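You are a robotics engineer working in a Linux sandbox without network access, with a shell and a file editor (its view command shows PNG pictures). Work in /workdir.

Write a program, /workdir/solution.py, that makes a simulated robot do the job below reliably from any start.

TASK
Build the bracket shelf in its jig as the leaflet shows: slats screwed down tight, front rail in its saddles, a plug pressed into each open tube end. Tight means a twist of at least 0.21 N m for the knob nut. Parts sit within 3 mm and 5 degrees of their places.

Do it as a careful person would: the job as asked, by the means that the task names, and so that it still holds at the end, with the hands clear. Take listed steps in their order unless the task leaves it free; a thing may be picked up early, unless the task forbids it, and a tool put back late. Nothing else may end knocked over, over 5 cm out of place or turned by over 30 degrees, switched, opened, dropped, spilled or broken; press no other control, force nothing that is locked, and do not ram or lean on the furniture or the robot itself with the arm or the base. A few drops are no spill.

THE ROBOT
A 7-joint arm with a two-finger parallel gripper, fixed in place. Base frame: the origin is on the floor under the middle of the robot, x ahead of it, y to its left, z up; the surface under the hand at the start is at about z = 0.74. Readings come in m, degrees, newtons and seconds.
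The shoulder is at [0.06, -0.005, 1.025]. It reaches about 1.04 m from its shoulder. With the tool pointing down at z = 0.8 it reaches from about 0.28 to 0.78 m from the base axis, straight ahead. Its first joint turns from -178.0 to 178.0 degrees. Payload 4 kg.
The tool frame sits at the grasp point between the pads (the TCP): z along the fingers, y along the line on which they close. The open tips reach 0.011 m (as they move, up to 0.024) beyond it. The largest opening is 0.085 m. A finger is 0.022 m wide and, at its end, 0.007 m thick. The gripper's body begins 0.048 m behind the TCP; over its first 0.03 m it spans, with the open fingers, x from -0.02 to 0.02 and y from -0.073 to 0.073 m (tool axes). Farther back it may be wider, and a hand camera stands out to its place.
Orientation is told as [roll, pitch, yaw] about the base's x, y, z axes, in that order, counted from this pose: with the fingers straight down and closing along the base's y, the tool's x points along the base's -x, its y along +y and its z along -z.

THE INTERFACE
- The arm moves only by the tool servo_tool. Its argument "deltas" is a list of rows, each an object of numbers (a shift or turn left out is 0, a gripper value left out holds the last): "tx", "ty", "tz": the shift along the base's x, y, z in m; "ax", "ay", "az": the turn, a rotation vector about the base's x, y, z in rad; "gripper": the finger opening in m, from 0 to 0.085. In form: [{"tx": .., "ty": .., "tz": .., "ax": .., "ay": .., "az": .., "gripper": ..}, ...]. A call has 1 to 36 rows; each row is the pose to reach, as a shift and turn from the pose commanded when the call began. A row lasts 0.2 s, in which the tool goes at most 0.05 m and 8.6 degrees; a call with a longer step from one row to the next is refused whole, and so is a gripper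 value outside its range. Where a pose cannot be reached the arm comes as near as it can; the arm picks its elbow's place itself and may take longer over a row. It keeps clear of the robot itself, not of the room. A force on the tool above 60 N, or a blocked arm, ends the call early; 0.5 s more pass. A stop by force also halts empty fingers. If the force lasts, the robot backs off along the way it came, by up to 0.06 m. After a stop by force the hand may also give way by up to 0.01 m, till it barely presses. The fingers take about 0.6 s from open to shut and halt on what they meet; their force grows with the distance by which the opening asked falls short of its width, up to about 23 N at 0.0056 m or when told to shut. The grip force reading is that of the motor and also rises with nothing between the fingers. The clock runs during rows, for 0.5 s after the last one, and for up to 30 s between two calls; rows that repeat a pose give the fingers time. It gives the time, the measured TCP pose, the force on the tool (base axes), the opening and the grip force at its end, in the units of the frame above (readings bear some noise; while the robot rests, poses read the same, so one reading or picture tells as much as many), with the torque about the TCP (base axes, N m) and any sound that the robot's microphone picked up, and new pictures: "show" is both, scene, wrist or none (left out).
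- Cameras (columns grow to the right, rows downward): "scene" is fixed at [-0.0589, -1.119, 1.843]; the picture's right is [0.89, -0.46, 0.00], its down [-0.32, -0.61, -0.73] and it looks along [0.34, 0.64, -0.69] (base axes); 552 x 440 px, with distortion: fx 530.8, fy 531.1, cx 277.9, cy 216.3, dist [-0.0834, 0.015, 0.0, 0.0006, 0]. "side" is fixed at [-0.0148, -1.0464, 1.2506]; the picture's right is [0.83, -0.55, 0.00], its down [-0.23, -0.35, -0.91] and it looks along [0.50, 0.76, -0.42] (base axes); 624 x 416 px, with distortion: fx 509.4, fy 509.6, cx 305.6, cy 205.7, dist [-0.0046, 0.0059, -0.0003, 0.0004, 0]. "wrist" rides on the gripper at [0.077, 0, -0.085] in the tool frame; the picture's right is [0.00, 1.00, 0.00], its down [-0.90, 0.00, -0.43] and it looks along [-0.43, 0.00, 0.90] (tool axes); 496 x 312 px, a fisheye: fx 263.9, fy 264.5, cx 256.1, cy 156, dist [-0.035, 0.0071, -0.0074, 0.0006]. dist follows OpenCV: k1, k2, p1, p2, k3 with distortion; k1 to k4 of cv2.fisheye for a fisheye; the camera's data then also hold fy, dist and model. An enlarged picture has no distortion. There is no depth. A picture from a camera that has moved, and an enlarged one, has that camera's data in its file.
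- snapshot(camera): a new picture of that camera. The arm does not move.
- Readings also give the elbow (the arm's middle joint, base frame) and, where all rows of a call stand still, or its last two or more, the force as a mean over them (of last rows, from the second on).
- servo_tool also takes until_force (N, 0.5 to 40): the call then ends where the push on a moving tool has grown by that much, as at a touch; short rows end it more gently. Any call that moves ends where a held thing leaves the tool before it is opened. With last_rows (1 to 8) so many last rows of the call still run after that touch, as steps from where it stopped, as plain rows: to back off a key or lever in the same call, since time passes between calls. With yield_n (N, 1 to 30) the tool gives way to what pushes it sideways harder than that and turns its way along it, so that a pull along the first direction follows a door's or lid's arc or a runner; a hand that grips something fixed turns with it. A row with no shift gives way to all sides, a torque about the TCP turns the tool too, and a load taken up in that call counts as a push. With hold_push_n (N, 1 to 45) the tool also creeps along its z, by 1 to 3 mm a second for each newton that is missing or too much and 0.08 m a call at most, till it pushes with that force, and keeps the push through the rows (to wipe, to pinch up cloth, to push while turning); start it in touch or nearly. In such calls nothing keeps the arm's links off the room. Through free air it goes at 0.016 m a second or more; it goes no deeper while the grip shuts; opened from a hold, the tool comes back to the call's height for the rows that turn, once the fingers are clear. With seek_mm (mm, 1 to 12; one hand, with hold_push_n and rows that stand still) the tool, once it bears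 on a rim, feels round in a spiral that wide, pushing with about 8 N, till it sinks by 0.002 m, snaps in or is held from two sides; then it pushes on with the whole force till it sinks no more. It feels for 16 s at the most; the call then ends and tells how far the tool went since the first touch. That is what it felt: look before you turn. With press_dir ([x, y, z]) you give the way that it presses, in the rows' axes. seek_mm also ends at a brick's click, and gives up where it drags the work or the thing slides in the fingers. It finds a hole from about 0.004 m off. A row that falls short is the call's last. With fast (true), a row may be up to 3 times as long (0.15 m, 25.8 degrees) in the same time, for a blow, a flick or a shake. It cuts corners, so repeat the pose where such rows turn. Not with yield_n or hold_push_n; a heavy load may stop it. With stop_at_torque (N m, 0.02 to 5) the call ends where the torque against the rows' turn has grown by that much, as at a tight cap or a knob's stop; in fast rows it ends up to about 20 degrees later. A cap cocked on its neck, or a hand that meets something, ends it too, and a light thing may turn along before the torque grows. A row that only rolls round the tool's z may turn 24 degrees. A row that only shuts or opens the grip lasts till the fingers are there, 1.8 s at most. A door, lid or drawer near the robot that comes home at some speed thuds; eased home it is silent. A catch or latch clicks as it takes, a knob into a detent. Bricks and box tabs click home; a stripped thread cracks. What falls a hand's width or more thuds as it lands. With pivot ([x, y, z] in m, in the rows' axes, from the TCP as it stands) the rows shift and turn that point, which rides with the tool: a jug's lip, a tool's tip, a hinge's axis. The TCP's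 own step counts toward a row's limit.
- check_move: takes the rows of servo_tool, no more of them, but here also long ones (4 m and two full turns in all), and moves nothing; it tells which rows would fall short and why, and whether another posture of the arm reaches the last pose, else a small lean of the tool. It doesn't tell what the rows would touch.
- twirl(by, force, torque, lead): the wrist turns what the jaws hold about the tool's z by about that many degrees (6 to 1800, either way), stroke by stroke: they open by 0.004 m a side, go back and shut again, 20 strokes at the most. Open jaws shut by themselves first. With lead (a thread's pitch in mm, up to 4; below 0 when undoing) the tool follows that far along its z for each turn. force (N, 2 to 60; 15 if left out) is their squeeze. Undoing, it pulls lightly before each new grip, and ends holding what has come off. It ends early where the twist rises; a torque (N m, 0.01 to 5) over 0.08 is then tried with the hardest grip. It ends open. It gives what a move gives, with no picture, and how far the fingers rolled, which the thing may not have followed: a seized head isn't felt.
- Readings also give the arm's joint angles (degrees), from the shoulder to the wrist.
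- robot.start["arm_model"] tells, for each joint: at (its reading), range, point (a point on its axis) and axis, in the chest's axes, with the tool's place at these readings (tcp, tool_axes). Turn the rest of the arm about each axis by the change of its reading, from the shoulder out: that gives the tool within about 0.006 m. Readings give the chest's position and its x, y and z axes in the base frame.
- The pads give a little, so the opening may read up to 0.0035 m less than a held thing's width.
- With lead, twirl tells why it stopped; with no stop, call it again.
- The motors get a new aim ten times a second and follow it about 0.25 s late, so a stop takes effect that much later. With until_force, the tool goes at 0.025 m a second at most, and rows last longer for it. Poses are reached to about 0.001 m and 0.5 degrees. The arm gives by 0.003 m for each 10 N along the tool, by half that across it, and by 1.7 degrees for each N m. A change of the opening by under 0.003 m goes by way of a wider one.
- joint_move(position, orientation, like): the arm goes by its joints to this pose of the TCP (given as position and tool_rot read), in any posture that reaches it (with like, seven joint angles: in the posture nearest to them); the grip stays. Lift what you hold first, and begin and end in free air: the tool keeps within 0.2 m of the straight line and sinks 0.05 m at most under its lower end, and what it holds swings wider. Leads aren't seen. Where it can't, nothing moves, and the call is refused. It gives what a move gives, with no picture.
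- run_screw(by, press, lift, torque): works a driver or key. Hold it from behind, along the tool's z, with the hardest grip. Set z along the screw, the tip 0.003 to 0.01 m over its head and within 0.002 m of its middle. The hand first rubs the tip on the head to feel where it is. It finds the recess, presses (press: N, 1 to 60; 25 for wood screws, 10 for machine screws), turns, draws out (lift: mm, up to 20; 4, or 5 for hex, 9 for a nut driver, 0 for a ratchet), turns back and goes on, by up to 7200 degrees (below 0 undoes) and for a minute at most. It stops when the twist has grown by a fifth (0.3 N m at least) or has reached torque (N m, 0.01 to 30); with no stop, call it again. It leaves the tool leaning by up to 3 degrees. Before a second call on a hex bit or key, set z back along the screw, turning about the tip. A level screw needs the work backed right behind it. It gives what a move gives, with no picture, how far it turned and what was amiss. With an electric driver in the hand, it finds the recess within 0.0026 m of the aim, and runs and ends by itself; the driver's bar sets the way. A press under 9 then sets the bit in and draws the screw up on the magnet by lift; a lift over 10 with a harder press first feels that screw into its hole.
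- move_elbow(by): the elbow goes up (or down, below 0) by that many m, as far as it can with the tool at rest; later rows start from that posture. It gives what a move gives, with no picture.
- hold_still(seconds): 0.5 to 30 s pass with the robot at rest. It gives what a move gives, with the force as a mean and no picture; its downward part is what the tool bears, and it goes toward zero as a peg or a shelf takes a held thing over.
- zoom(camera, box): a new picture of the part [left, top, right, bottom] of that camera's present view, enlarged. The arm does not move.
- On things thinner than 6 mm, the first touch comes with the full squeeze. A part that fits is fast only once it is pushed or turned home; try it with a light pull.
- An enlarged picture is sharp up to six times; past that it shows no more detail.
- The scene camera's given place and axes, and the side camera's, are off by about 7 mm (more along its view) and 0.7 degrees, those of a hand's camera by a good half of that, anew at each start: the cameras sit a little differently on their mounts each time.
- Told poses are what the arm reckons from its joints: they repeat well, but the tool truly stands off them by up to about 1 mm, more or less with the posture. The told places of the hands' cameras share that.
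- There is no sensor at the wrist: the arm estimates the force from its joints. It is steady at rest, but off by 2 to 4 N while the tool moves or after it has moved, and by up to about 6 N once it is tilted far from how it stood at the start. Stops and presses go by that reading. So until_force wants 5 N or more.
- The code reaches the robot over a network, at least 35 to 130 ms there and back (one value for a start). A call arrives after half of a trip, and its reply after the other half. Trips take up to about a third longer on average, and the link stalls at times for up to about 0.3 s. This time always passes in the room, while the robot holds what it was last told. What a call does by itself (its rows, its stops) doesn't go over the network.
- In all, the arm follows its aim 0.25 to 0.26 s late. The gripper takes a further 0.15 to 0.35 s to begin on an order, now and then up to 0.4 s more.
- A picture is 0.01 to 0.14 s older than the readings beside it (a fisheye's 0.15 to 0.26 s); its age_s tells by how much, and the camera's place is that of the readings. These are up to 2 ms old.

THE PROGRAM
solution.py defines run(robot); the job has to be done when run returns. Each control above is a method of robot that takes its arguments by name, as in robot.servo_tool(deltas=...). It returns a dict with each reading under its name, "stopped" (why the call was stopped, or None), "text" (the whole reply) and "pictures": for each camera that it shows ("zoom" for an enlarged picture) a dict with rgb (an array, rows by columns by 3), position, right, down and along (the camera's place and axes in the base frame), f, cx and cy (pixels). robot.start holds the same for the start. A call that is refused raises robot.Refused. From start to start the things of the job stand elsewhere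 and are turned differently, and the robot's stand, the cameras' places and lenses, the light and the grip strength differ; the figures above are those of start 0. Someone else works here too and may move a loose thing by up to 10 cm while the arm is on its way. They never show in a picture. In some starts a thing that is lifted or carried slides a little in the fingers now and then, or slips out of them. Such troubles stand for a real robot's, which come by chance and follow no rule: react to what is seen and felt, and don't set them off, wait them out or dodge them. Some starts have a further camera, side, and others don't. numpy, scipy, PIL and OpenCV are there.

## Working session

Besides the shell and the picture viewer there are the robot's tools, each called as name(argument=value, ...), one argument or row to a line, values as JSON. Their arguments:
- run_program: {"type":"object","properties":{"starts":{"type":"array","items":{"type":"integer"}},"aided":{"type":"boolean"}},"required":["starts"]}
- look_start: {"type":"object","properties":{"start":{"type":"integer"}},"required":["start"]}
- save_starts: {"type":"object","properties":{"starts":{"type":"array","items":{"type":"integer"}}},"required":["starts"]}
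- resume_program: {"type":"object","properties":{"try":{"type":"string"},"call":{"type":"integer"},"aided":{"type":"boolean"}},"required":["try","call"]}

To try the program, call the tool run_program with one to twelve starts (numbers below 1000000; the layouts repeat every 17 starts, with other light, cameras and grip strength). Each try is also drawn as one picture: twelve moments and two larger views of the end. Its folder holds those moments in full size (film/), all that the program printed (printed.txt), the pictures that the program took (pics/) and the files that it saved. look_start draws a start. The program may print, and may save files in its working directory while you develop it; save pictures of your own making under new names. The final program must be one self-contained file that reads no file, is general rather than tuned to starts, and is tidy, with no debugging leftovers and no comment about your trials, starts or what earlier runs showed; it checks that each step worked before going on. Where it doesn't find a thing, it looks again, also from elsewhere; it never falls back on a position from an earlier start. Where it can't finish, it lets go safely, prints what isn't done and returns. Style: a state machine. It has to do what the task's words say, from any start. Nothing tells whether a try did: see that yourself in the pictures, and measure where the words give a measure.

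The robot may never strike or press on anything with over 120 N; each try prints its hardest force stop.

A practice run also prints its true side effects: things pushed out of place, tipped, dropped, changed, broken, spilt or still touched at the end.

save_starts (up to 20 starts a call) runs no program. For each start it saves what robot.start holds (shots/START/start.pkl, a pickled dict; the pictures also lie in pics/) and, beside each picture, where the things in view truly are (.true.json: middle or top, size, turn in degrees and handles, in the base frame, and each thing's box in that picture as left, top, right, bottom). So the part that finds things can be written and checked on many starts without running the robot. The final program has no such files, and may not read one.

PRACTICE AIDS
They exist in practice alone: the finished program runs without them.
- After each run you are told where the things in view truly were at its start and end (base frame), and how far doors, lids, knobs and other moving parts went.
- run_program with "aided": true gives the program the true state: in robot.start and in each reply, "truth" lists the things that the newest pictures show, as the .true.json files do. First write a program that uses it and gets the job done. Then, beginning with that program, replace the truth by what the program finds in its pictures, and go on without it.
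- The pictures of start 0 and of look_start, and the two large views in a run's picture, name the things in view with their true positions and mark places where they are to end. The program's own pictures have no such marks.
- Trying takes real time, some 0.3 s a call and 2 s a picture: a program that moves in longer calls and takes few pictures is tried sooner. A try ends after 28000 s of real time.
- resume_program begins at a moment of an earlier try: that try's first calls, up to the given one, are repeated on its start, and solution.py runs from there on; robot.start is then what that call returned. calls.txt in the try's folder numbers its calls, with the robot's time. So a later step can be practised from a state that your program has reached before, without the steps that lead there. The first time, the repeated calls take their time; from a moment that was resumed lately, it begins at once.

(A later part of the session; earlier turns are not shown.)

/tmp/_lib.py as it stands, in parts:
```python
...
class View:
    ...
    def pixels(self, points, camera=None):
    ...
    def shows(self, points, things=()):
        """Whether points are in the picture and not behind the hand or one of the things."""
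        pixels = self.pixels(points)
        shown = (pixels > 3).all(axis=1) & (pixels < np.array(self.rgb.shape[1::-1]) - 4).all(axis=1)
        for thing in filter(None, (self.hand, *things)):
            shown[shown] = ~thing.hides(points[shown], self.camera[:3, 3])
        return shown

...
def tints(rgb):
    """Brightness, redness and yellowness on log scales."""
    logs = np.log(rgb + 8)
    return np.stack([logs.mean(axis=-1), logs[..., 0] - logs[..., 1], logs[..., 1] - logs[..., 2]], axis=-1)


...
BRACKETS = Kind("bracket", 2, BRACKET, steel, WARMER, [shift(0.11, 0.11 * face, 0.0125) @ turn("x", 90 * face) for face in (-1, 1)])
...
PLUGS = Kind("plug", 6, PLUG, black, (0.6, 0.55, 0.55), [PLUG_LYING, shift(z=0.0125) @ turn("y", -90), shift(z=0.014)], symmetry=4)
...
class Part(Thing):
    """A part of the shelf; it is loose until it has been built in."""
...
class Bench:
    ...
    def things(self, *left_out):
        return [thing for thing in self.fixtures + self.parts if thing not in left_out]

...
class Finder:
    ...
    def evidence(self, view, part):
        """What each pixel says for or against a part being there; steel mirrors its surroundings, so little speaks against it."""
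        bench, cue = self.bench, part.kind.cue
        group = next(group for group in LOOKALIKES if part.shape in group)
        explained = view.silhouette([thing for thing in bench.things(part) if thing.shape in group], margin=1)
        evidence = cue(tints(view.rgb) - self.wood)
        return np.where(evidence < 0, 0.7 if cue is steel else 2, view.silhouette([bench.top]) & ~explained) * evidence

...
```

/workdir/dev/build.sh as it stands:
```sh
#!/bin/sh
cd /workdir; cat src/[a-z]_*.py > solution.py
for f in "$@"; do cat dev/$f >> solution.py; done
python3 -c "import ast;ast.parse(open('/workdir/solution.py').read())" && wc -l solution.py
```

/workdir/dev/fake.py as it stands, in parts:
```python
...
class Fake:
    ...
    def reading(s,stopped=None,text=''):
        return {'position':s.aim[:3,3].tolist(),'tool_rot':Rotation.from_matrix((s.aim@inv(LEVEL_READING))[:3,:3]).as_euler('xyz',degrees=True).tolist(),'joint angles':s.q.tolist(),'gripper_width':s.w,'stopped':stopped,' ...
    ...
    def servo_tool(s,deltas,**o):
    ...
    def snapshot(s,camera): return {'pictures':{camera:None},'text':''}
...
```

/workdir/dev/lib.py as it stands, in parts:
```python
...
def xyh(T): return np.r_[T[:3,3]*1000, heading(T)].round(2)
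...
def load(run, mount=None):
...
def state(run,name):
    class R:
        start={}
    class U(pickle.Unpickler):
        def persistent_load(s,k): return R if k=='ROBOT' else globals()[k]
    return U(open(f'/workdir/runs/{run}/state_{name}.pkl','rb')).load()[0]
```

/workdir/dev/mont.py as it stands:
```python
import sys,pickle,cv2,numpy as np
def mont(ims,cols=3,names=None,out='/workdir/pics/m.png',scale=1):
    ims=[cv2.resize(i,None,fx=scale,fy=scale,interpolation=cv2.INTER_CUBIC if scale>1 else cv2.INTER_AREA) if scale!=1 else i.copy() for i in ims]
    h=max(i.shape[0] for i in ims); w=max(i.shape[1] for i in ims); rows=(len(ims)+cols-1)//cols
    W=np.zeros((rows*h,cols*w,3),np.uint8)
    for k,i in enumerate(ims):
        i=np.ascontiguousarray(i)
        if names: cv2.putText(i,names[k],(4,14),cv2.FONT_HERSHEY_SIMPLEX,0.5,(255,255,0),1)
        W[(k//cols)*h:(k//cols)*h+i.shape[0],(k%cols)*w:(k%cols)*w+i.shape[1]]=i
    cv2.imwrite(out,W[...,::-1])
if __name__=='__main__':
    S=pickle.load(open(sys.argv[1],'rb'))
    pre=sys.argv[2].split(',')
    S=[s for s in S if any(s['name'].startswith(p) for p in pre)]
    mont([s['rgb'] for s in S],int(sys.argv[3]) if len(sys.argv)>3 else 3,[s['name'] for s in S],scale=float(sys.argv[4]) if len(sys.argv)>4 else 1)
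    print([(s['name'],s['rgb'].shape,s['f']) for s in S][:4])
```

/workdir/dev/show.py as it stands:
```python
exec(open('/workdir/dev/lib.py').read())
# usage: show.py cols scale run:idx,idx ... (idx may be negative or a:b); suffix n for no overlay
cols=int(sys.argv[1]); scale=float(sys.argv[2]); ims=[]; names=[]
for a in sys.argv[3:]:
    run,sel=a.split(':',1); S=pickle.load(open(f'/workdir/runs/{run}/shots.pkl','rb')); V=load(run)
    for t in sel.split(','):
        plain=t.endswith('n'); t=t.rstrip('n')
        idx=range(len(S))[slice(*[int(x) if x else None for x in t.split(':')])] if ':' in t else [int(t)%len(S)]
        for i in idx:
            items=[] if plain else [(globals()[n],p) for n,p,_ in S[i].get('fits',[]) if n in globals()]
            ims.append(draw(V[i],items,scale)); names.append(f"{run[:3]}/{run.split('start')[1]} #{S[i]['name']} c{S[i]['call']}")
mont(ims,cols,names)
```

```bash
cd /workdir; cat > /tmp/a.py <<'E'
exec(open('/workdir/dev/lib.py').read())
job=state('044_start53','r297'); V=load('044_start53'); S=pickle.load(open('runs/044_start53/shots.pkl','rb'))
f=job.finder; b=job.bench
views=V[61:77]; print([s['call'] for s in S[58:79]])
pts={'shadow':[0.436,-0.732,0.755],'p1':[0.73,-0.378,0.752],'p2':[0.661,-0.208,0.753]}
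ims=[];names=[]
part=Part(PLUGS,np.eye(4))
for n,p in pts.items():
    p=np.array(p); k=0
    for i,v in enumerate(views):
        if v.shows(p[None],b.things(b.top,b.walls))[0]:
            u=v.pixels(p[None])[0]; ev=f.evidence(v,part)
            crop=lambda im: cv2.resize(cv2.getRectSubPix(im,(60,60),(float(u[0]),float(u[1]))),None,fx=2,fy=2,interpolation=cv2.INTER_NEAREST)
            e=np.stack([np.clip(-ev*120,0,255),np.clip(ev*255,0,255),0*ev],-1).astype(np.uint8)
            ims.append(np.vstack([crop(np.ascontiguousarray(v.picture['rgb'])),crop(e)])); names.append(f'{n} {i}')
            print(n,i,(tints(v.rgb)-f.wood)[int(round(u[1])),int(round(u[0]))].round(2))
mont(ims,9,names)
E
python3 /tmp/a.py
```

```text
[302, 306, 310, 316, 321, 325, 328, 331, 334, 337, 340, 343, 346, 349, 352, 358, 361, 367, 370, 377, 380]
shadow 1 [-0.63 -0.12 -0.06]
shadow 8 [-0.53 -0.11 -0.08]
shadow 9 [-0.57 -0.14 -0.09]
shadow 11 [-0.45 -0.11 -0.11]
shadow 12 [-0.53 -0.11 -0.09]
shadow 13 [-0.57 -0.12 -0.08]
p1 6 [-1.12 -0.12 -0.17]
p1 7 [-0.9  -0.15 -0.16]
p1 10 [-1.16 -0.16 -0.15]
p1 11 [-1.16 -0.13 -0.19]
p1 13 [-1.32 -0.14 -0.16]
p1 14 [-1.29 -0.08 -0.16]
p1 15 [-1.26 -0.1  -0.16]
p2 1 [-1.22 -0.12 -0.14]
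p2 6 [-1.41 -0.15 -0.13]
p2 7 [-0.97 -0.11 -0.21]
p2 8 [-1.06 -0.13 -0.23]
p2 10 [-0.91 -0.13 -0.2 ]
p2 11 [-1.1  -0.13 -0.19]
```

View /workdir/pics/m.png

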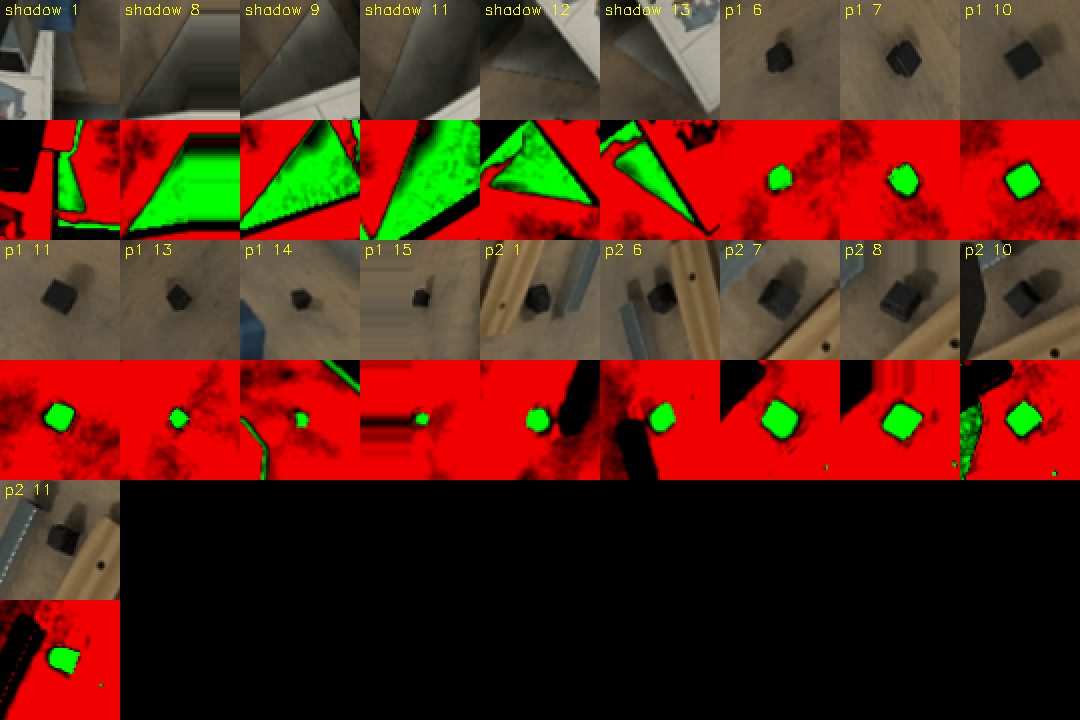

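```bash
cd /workdir; cut -c1-170 runs/044_start57/log.txt | grep "IDENT\|== RECOVER\|STATE r" | head -30;  cut -c1-170 runs/044_start58/log.txt | grep "IDENT\|== RECOVER\|STATE r" | head -12; python3 dev/show.py 4 0.7 044_start53:117,118,119,149,150,151,43n,44n
```

```text
== RECOVER
STATE r60 call 60 t 89.5
  IDENTIFY bracket False from [345.  -5. 821.] to [310.  -6. 839.] up [0.67 0.1  0.73] shots 28 31
  IDENTIFY bracket False from [865. 199. 850.] to [874. 176. 832.] up [-0.16 -0.36 -0.92] shots 31 34
  IDENTIFY bracket False from [843. 152. 867.] to [865. 138. 848.] up [ 0.14 -0.39 -0.91] shots 34 37
  IDENTIFY bracket False from [865. 435. 883.] to [863. 399. 852.] up [-0.01 -0.37 -0.93] shots 37 39
== RECOVER
STATE r173 call 173 t 335.6
  IDENTIFY bracket True from [ 399. -489.  761.] to [ 399. -489.  752.] up [-0. -1.  0.] shots 56 59
  IDENTIFY bracket False from [346. -12. 825.] to [320. -10. 817.] up [0.69 0.   0.72] shots 59 62
  IDENTIFY bracket False from [856. 118. 845.] to [887. 126. 829.] up [-0.34 -0.26 -0.9 ] shots 62 65
  IDENTIFY bracket False from [887. 412. 868.] to [887. 357. 865.] up [ 0.33 -0.19 -0.92] shots 65 67
  IDENTIFY bracket False from [ 336. -425.  880.] to [ 332. -572.  916.] up [ 0.01 -0.12  0.99] shots 67 70
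  IDENTIFY bracket False from [817.   6. 912.] to [851.   6. 857.] up [-0.08 -0.43 -0.9 ] shots 70 73
== RECOVER
STATE r323 call 323 t 666.6
  IDENTIFY bracket True from [ 415. -481.  789.] to [ 401. -492.  751.] up [ 0.   -1.    0.01] shots 90 93
  IDENTIFY bracket True from [346.  -9. 811.] to [320. -10. 817.] up [0.69 0.01 0.72] shots 93 96
  IDENTIFY bracket True from [300. -45. 817.] to [320. -23. 816.] up [0.7  0.07 0.71] shots 96 99
  IDENTIFY bracket False from [286. -43. 816.] to [321. -25. 816.] up [0.7  0.06 0.71] shots 99 102
== RECOVER
STATE r451 call 451 t 917.9
== RECOVER
STATE r45 call 45 t 68.4
  IDENTIFY knob True from [ 209. -545.  752.] to [ 208. -547.  750.] up [-0.03  0.04 -1.  ] shots 26 29
  IDENTIFY knob True from [ 208. -548.  751.] to [ 208. -547.  751.] up [-0.02 -0.02 -1.  ] shots 30 33
== RECOVER
STATE r180 call 180 t 293.3
  IDENTIFY bracket True from [ 182. -419.  870.] to [ 182. -414.  866.] up [-0.   -0.03  1.  ] shots 52 55
  IDENTIFY knob True from [ 210. -547.  751.] to [ 207. -548.  751.] up [ 0.03 -0.07 -1.  ] shots 56 59
  IDENTIFY bracket True from [ 181. -413.  867.] to [ 183. -412.  866.] up [0.01 0.   1.  ] shots 60 63
  IDENTIFY bracket True from [ 182. -413.  867.] to [ 183. -412.  866.] up [ 0.   -0.01  1.  ] shots 64 67
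  IDENTIFY bracket True from [ 182. -413.  867.] to [ 182. -413.  866.] up [ 0.   -0.01  1.  ] shots 68 71
  IDENTIFY bracket True from [ 182. -413.  867.] to [ 182. -412.  866.] up [ 0.   -0.01  1.  ] shots 72 75
```

View /workdir/pics/m.png

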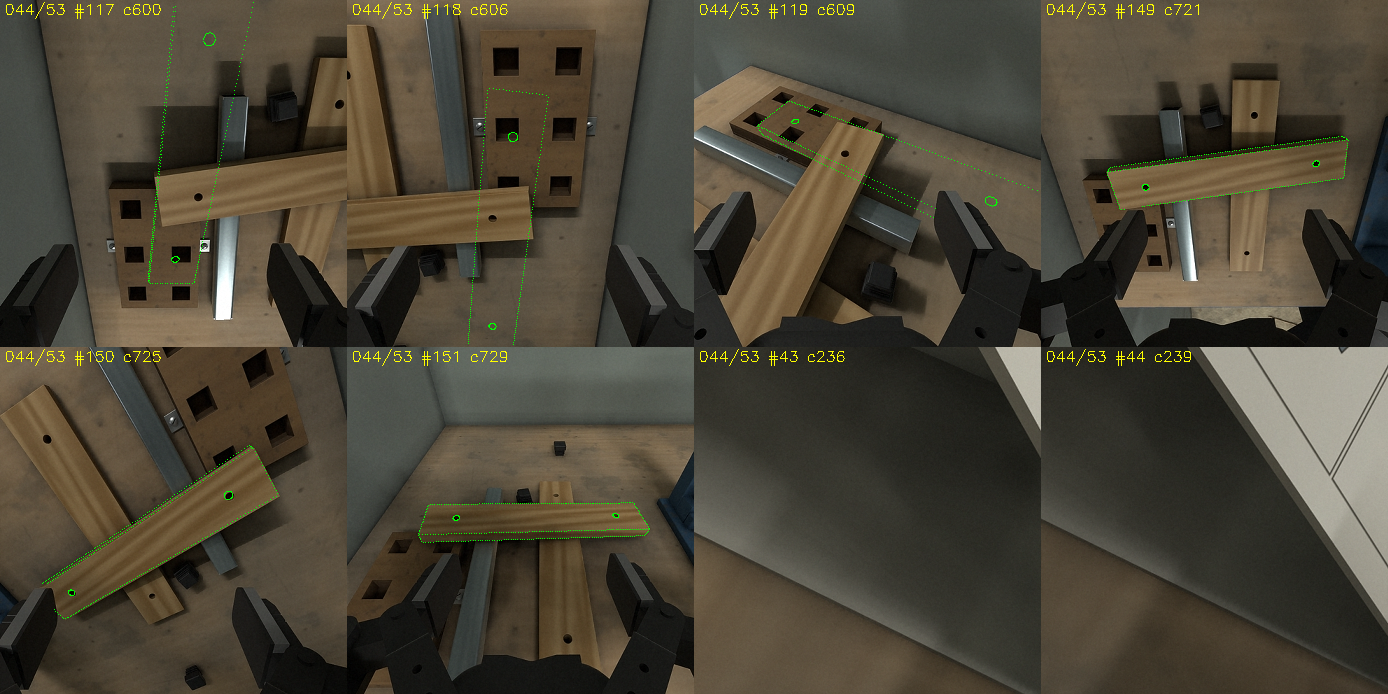

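```bash
cd /workdir; cut -c1-170 runs/044_start57/log.txt | grep -B11 "== RECOVER" | sed -n 14,40p; cut -c1-170 runs/044_start57/log.txt | grep -B1 "IDENTIFY" | grep share | head -3; python3 dev/show.py 4 0.7 044_start57:28,29,30,59,60,61,93,99
```

```text
STATE 0c165 call 165 t 315.7
== next 0 cpu 46 wall 393
  [166] servo 1  t=321.2 p=[757.9 250.0 1051.1] F=[-3.3 -2.0 -1.4] w=45.2 
  [167] joint   t=324.4 p=[715.3 -161.1 1017.1] F=[-1.6 -0.2 -2.7] w=45.2 
  [168] joint   t=327.3 p=[372.4 -556.0 865.4] F=[-0.2 -0.6 -2.7] w=45.2 
  [169] servo 1  t=328.2 p=[372.8 -555.8 865.8] F=[-1.0 -0.2 -3.1] w=45.2 
  fit BRACKET [-0.65  0.53 -0.21 -0.    0.   -0.11] 0.61
  share bracket 1 0.85
  [171] servo 3  t=329.6 p=[372.3 -555.1 801.2] F=[-1.5 0.0 -0.5] w=45.2 
  [172] servo 7 {'until_force': 10} t=331.6 p=[372.1 -555.1 766.1] F=[-2.4 0.4 -1.5] w=45.2 
  [173] servo 1  t=333.4 p=[371.8 -554.7 765.8] F=[-1.8 0.5 -2.4] w=24.8 
== RECOVER
--
  IDENTIFY bracket False from [817.   6. 912.] to [851.   6. 857.] up [-0.08 -0.43 -0.9 ] shots 70 73
STATE 0c316 call 316 t 649.1
== next 0 cpu 92 wall 805
  [317] servo 1  t=654.5 p=[709.8 -179.6 1079.9] F=[-0.7 -0.7 -1.4] w=45.2 
  [318] joint   t=658.8 p=[374.7 -555.1 867.2] F=[-0.9 -1.0 -0.9] w=45.2 
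  [319] servo 1  t=659.6 p=[375.1 -554.5 866.3] F=[-0.3 -1.2 -0.8] w=45.2 
  fit BRACKET [-0.51  0.24 -0.21  0.   -0.   -0.03] 0.62
  share bracket 1 0.83
  [321] servo 3  t=661.1 p=[374.9 -554.9 800.6] F=[-2.1 1.8 -1.9] w=45.2 
  [322] servo 7 {'until_force': 10} t=663.1 p=[374.7 -555.3 765.5] F=[-0.9 0.0 -2.1] w=45.2 
  [323] servo 1  t=664.8 p=[374.8 -554.8 765.6] F=[-4.2 0.2 -2.2] w=24.8 
== RECOVER
--
  [439] servo 11 {'hold_push_n': 8 'press_dir': [-0.0 -0.0 -1.0]} t=893.9 p=[304.0 -43.1 923.5] F=[-1.2 0.9 -0.9] w=0.0 
  share bracket 3 0.86
  share bracket 3 0.84
  share bracket 3 0.79
```

View /workdir/pics/m.png

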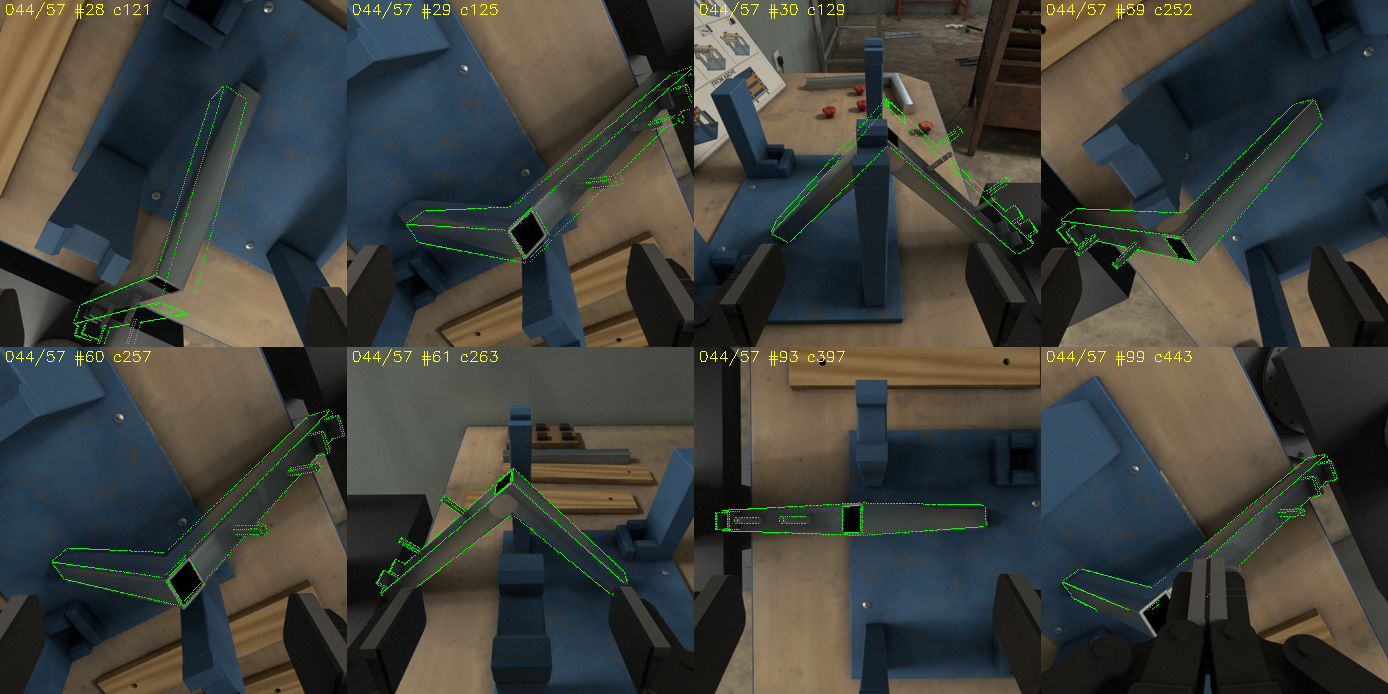

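```bash
cd /workdir; cut -c1-170 runs/044_start58/log.txt | grep -B24 -A3 "STATE r180" | grep -v "fit BRACKET.*-4\.";  cut -c1-170 runs/044_start57/log.txt | grep -A5 "STATE r173\|STATE r323";  cut -c1-170 runs/044_start57/log.txt | grep -B8 "\[58\]"; python3 - <<'E'
exec(open('/workdir/dev/lib.py').read())
for r,n in (('044_start57','r173'),('044_start57','r323'),('044_start58','r180'),('043_start54','r418'),('043_start54','r44')):
    job=state(r,n); print(r,n,job.arm.reading['text'][:900].replace('\n',' | '),'\n')
E
```

```text
  fit BRACKET [ 0.77  0.53  0.2   0.08 -0.99 -0.5 ] 0.59
  fit BRACKET [-0.06  0.35  1.06  0.28 -7.26 -1.03] 0.73
  fit BRACKET [-0.08  0.35  1.19  0.16  0.13 -1.05] 0.75
  fit BRACKET [-2.94  0.17  2.76  0.2  -0.32  0.57] 0.67
  fit BRACKET [ 0.32 -0.16  3.09  0.11  2.98 -0.12] 0.87
  fit BRACKET [-0.19  0.27 -2.66  0.3  -0.23 -1.08] 0.75
  [166] servo 2  t=266.6 p=[207.0 -479.4 958.4] F=[-1.7 1.8 -9.1] w=24.8 
  [167] servo 5 {'until_force': 10} t=268.3 p=[209.6 -478.5 947.1] F=[0.3 4.0 -7.4] w=24.8 stopped in row 5: the force on the tool changed by as much as was asked; the co
  [168] servo 1  t=269.9 p=[207.3 -479.3 947.0] F=[-0.8 3.0 -3.6] w=40.3 
  [169] servo 4  t=271.2 p=[164.1 -504.6 946.7] F=[-0.3 2.6 -2.6] w=40.3 
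  [170] servo 5  t=272.8 p=[163.5 -504.5 1047.1] F=[-0.5 1.6 -5.2] w=40.3 
  [171] servo 1  t=274.2 p=[163.7 -504.3 1046.3] F=[-0.9 1.8 -4.9] w=60.5 
  [172] joint   t=277.2 p=[234.7 -475.6 1066.0] F=[-1.1 1.6 -2.3] w=60.5 
  [173] joint   t=280.2 p=[258.7 -453.9 1112.2] F=[0.7 0.8 0.1] w=60.5 
  [174] joint   t=283.2 p=[251.6 -462.0 1068.7] F=[1.2 1.5 0.6] w=60.5 
  [175] joint   t=286.1 p=[234.0 -475.3 1051.8] F=[-0.4 -0.2 -1.3] w=60.5 
  [176] servo 1  t=286.8 p=[234.0 -475.4 1051.5] F=[-0.4 0.1 -0.9] w=60.5 
  fit BRACKET [-3.37 -1.43 -0.57 -0.42  0.24  2.62] 0.91
  share bracket 1 1.0
  [178] servo 3  t=288.1 p=[229.9 -468.0 995.2] F=[0.8 -0.7 -0.3] w=60.5 
  [179] servo 8 {'until_force': 10} t=290.3 p=[227.1 -465.9 960.5] F=[0.4 0.4 -0.9] w=60.5 
  [180] servo 1  t=291.7 p=[227.6 -465.5 960.6] F=[1.0 0.6 -0.9] w=25.2 
== RECOVER
STATE r180 call 180 t 293.3
  [181] servo 1  t=294.4 p=[227.4 -465.6 1010.7] F=[-0.7 1.2 -1.3] w=16.0 
  [182] servo 3  t=295.6 p=[227.0 -465.7 1051.7] F=[0.2 0.6 -0.8] w=16.0 
  [184] servo 1  t=297.1 p=[226.9 -465.8 1051.5] F=[-0.3 0.7 -0.4] w=84.8 
STATE r173 call 173 t 335.6
  [174] servo 1  t=336.9 p=[372.3 -555.4 816.6] F=[-1.3 0.7 -1.4] w=16.0 
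  [175] servo 3  t=338.2 p=[372.5 -555.4 857.7] F=[-2.5 -0.4 -3.5] w=16.0 
  [177] servo 1  t=340.0 p=[372.4 -555.3 857.2] F=[-3.6 0.1 -3.8] w=85.2 
  [178] joint   t=341.2 p=[380.7 -569.7 948.1] F=[-3.8 0.6 -2.9] w=85.2 
  [179] joint   t=344.2 p=[469.6 -262.6 1019.3] F=[-1.2 0.4 -2.1] w=85.2 
--
STATE r323 call 323 t 666.6
  [324] servo 1  t=668.0 p=[375.1 -554.8 815.6] F=[-0.1 0.1 -2.1] w=16.0 
  [325] servo 3  t=669.3 p=[374.9 -554.7 855.8] F=[-1.7 0.6 -2.6] w=16.0 
  [327] servo 1  t=671.1 p=[374.8 -555.0 855.9] F=[-1.0 0.0 -3.0] w=85.2 
  [328] joint   t=672.3 p=[383.9 -569.9 947.6] F=[-0.7 -1.4 -1.5] w=85.2 
  [329] joint   t=675.3 p=[470.6 -261.4 1018.3] F=[-3.0 0.5 -0.6] w=85.2 
  [51] joint   t=76.4 p=[401.0 -172.3 1050.5] F=[-1.2 -0.1 -1.4] w=60.4 
  [52] servo 1  t=77.3 p=[401.0 -172.3 1051.0] F=[-1.0 0.0 -2.2] w=60.4 
  fit BRACKET [-0.46 -1.54 -0.49 -0.29  0.28 -0.58] 0.89
  share bracket 1 1.0
  [54] servo 3  t=78.7 p=[397.4 -172.8 994.8] F=[-2.2 0.7 0.4] w=60.4 
  [55] servo 7 {'until_force': 10} t=80.8 p=[393.8 -171.6 960.1] F=[-0.9 -0.4 -0.3] w=60.8 
  [56] servo 1  t=82.2 p=[393.7 -171.5 960.5] F=[-2.2 -0.1 -1.8] w=24.8 
  [57] servo 5  t=83.9 p=[394.0 -172.3 1010.6] F=[-1.4 -1.6 -8.9] w=24.8 
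  [58] joint   t=85.8 p=[426.8 -30.6 1006.5] F=[-2.5 -1.4 -8.2] w=24.8 
044_start57 r173 t: 335.6 | position: [0.3723, -0.5554, 0.8166] | tool_rot: [0.1, -0.1, -172.1] | ft_force: [-1.2, 0.0, -0.8] | ft_torque: [0.07, -0.24, -0.29] | gripper_width: 0.0 | grip_force: 24.7 | joint angles: [-60.6, 56.5, 0.3, 58.0, -0.2, 65.4, 68.7] | elbow: [0.2278, -0.3079, 1.2571] | joints allow a turn about the tool's z of: [270.0, -130.0] | chest position: [-0.0, -0.0001, 1.0248] | chest axes: [[1.0, 0.0, 0.0], [0.0, 1.0, 0.0], [0.0, 0.0, 1.0]] | stopped in row 5: the held thing left the tool; the commanded pose is now the measured one 

044_start57 r323 t: 666.6 | position: [0.3752, -0.5554, 0.8163] | tool_rot: [0.2, 0.0, -171.6] | ft_force: [-0.7, -0.1, -1.3] | ft_torque: [0.18, -0.16, -0.09] | gripper_width: 0.0 | grip_force: 24.6 | joint angles: [-60.0, 56.7, 1.3, 57.8, -1.1, 65.4, 69.5] | elbow: [0.231, -0.307, 1.2559] | joints allow a turn about the tool's z of: [270.0, -120.0] | chest position: [-0.0001, -0.0001, 1.0248] | chest axes: [[1.0, 0.0, 0.0001], [0.0, 1.0, 0.0], [-0.0001, 0.0, 1.0]] 

044_start58 r180 t: 293.3 | position: [0.2275, -0.4658, 1.0119] | tool_rot: [0.4, -5.2, 125.8] | ft_force: [-0.7, 0.9, -1.6] | ft_torque: [-0.1, -0.11, 0.05] | gripper_width: 0.0 | grip_force: 36.6 | joint angles: [-68.7, 30.6, 1.1, 71.6, 1.2, 82.7, 15.2] | elbow: [0.133, -0.2019, 1.3871] | joints allow a turn about the tool's z of: [240.0, -200.0] | chest position: [0.0001, -0.0, 1.0248] | chest axes: [[1.0, 0.0, 0.0], [0.0, 1.0, 0.0], [0.0, 0.0, 1.0]] 

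043_start54 r418 t: 643.0 | position: [0.7428, -0.0723, 0.8462] | tool_rot: [-19.8, -0.7, 112.0] | ft_force: [-0.7, -0.8, 0.4] | ft_torque: [0.1, -0.02, 0.05] | gripper_width: 0.0 | grip_force: 20.5 | joint angles: [-13.7, 50.7, -5.1, 69.0, -10.4, 44.5, -50.7] | elbow: [0.375, -0.082, 1.2919] | chest position: [-0.0, -0.0001, 1.0247] | chest axes: [[1.0, 0.0, 0.0], [0.0, 1.0, 0.0], [0.0, 0.0, 1.0]] | stopped: the held thing left the tool; the commanded pose is now the measured one 

043_start54 r44 t: 70.6 | position: [0.7698, -0.2362, 1.0099] | tool_rot: [23.7, 12.7, -101.4] | ft_force: [-0.5, -2.6, 1.0] | ft_torque: [0.32, -0.11, 0.09] | gripper_width: 0.0 | grip_force: 19.1 | joint angles: [-30.5, 51.1, -15.8, 41.0, -4.2, 67.6, 99.6] | elbow: [0.3381, -0.1711, 1.2898] | chest position: [-0.0, -0.0001, 1.0247] | chest axes: [[1.0, 0.0, 0.0], [0.0, 1.0, 0.0], [0.0, 0.0, 1.0]] | heard: thud 
```

```bash
cd /workdir; cat > dev/lift.py <<'E'

def run(robot):
    def go(rows,**k):
        r=robot.servo_tool(deltas=rows,**k); return r
    r=go([{'gripper':0.045}]); p0=np.array(r['position'])
    for i in range(6):
        r=go([{'gripper':0}]); w=r['gripper_width']; g=r['grip_force']
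        r=go([{'tz':0.01*k} for k in range(1,6)])
        print(i,'w',w,'g',g,'->',r['gripper_width'],r['grip_force'],r['ft_force'],r['ft_torque'],r['stopped'])
        if i<2: 
            z=robot.snapshot(camera='wrist')
        held=r['gripper_width']>0.01
        if not held: r=go([{'gripper':0.06}])
        d=p0-np.array(r['position']); r=go([{'tx':d[0]*k/8,'ty':d[1]*k/8,'tz':d[2]*k/8} for k in range(1,9)],until_force=12)
        r=go([{'gripper':0.045}])
E
dev/build.sh lift.py
```

```text
2067 solution.py
```

resume_program(
  try="044_start57",
  call=173,
)

```text
start 57: the program ran to its end; ended at 378 s after 29 calls; force stops 0; side effects: shelf bracket0 is still touched; picture: runs/045_start57/film.png
truly, at the start (base frame, m): shelf bracket middle [0.432, -0.376, 0.752], turned 179.0 degrees; shelf bracket middle [0.398, -0.476, 0.752], turned 60.0 degrees; pine slat middle [0.398, 0.178, 0.747], turned 0.0 degrees; pine slat middle [0.458, 0.277, 0.747], turned -3.0 degrees; front rail middle [0.447, 0.343, 0.752], turned 1.0 degrees; knob nut middle [0.378, -0.401, 0.75], turned -78.0 degrees; knob nut middle [0.452, -0.369, 0.75], turned -59.0 degrees; knob nut middle [0.389, -0.492, 0.75], turned -62.0 degrees; knob nut middle [0.243, -0.296, 0.75], turned 139.0 degrees; tube plug middle [0.338, 0.476, 0.758], turned -90.0 degrees; tube plug middle [0.338, 0.42, 0.758], turned -90.0 degrees; tube plug middle [0.398, 0.476, 0.758], turned -90.0 degrees; tube plug middle [0.398, 0.42, 0.758], turned -90.0 degrees; tube plug middle [0.458, 0.476, 0.758], turned -90.0 degrees; tube plug middle [0.458, 0.42, 0.758], turned -90.0 degrees
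truly, at the end (base frame, m): shelf bracket middle [0.31, -0.007, 0.765], turned -92.0 degrees; shelf bracket middle [0.404, -0.475, 0.752], turned 60.0 degrees; pine slat middle [0.398, 0.178, 0.747], turned 0.0 degrees; pine slat middle [0.458, 0.277, 0.747], turned -3.0 degrees; front rail middle [0.447, 0.343, 0.752], turned 1.0 degrees; knob nut middle [0.378, -0.401, 0.75], turned -78.0 degrees; knob nut middle [0.452, -0.369, 0.75], turned -59.0 degrees; knob nut middle [0.389, -0.492, 0.75], turned -62.0 degrees; knob nut middle [0.243, -0.296, 0.75], turned 139.0 degrees; tube plug middle [0.338, 0.476, 0.758], turned -90.0 degrees; tube plug middle [0.338, 0.42, 0.758], turned -90.0 degrees; tube plug middle [0.398, 0.476, 0.758], turned -90.0 degrees; tube plug middle [0.398, 0.42, 0.758], turned -90.0 degrees; tube plug middle [0.458, 0.476, 0.758], turned -90.0 degrees; tube plug middle [0.458, 0.42, 0.758], turned -90.0 degrees; shelf leaflet middle [0.729, -0.358, 0.873], turned -101.0 degrees
0 w 0.0248 g 30.3 -> 0.0 24.7 [-1.1, 1.0, -1.6] [-0.05, -0.18, -0.17] None
1 w 0.0252 g 31.2 -> 0.0 24.2 [-0.2, 1.9, -2.6] [-0.17, -0.11, -0.09] None
2 w 0.0248 g 30.4 -> 0.0248 31.0 [-2.2, -0.5, -8.5] [-0.03, -0.52, -0.15] None
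3 w 0.0248 g 31.2 -> 0.0248 30.9 [-1.3, 1.8, -9.7] [-0.48, -0.29, -0.23] None
4 w 0.0248 g 30.9 -> 0.0248 30.5 [-0.9, 0.9, -6.9] [-0.37, -0.19, -0.15] None
5 w 0.0248 g 30.7 -> 0.0248 30.3 [-1.8, 1.8, -9.5] [-0.47, -0.31, -0.19] None
```

```bash
cd /workdir; cat > /tmp/a.py <<'E'
exec(open('/workdir/dev/lib.py').read())
job=state('044_start57','r60'); V=load('044_start57'); S=pickle.load(open('runs/044_start57/shots.pkl','rb'))
f=job.finder; b=job.bench; print(xyh(b.jig.place),[ (i,s['call']) for i,s in enumerate(S[:30])][8:])
part=Part(BRACKETS,np.eye(4)); ims=[]
for i in (12,17,21,22,23,27):
    v=V[i]; ev=f.evidence(v,part); e=np.stack([np.clip(-ev*120,0,255),np.clip(ev*255,0,255),0*ev],-1).astype(np.uint8)
    im=np.ascontiguousarray(v.picture['rgb']).copy()
    for p in ([.865,.199,.85],[.865,.435,.883]):
        u=v.pixels(np.array([p]))[0].round().astype(int); cv2.circle(im,tuple(map(int,u)),4,(255,0,255),1)
    ims.append(np.vstack([im,e])[::1,::1])
mont([cv2.resize(i,None,fx=.8,fy=.8) for i in ims],3,[str(i) for i in (12,17,21,22,23,27)])
E
python3 /tmp/a.py
```

```text
[519.   -52.87 739.8    0.01] [(8, 30), (9, 34), (10, 42), (11, 53), (12, 63), (13, 68), (14, 71), (15, 74), (16, 77), (17, 80), (18, 83), (19, 86), (20, 89), (21, 92), (22, 95), (23, 98), (24, 105), (25, 108), (26, 114), (27, 118), (28, 121), (29, 125)]
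```

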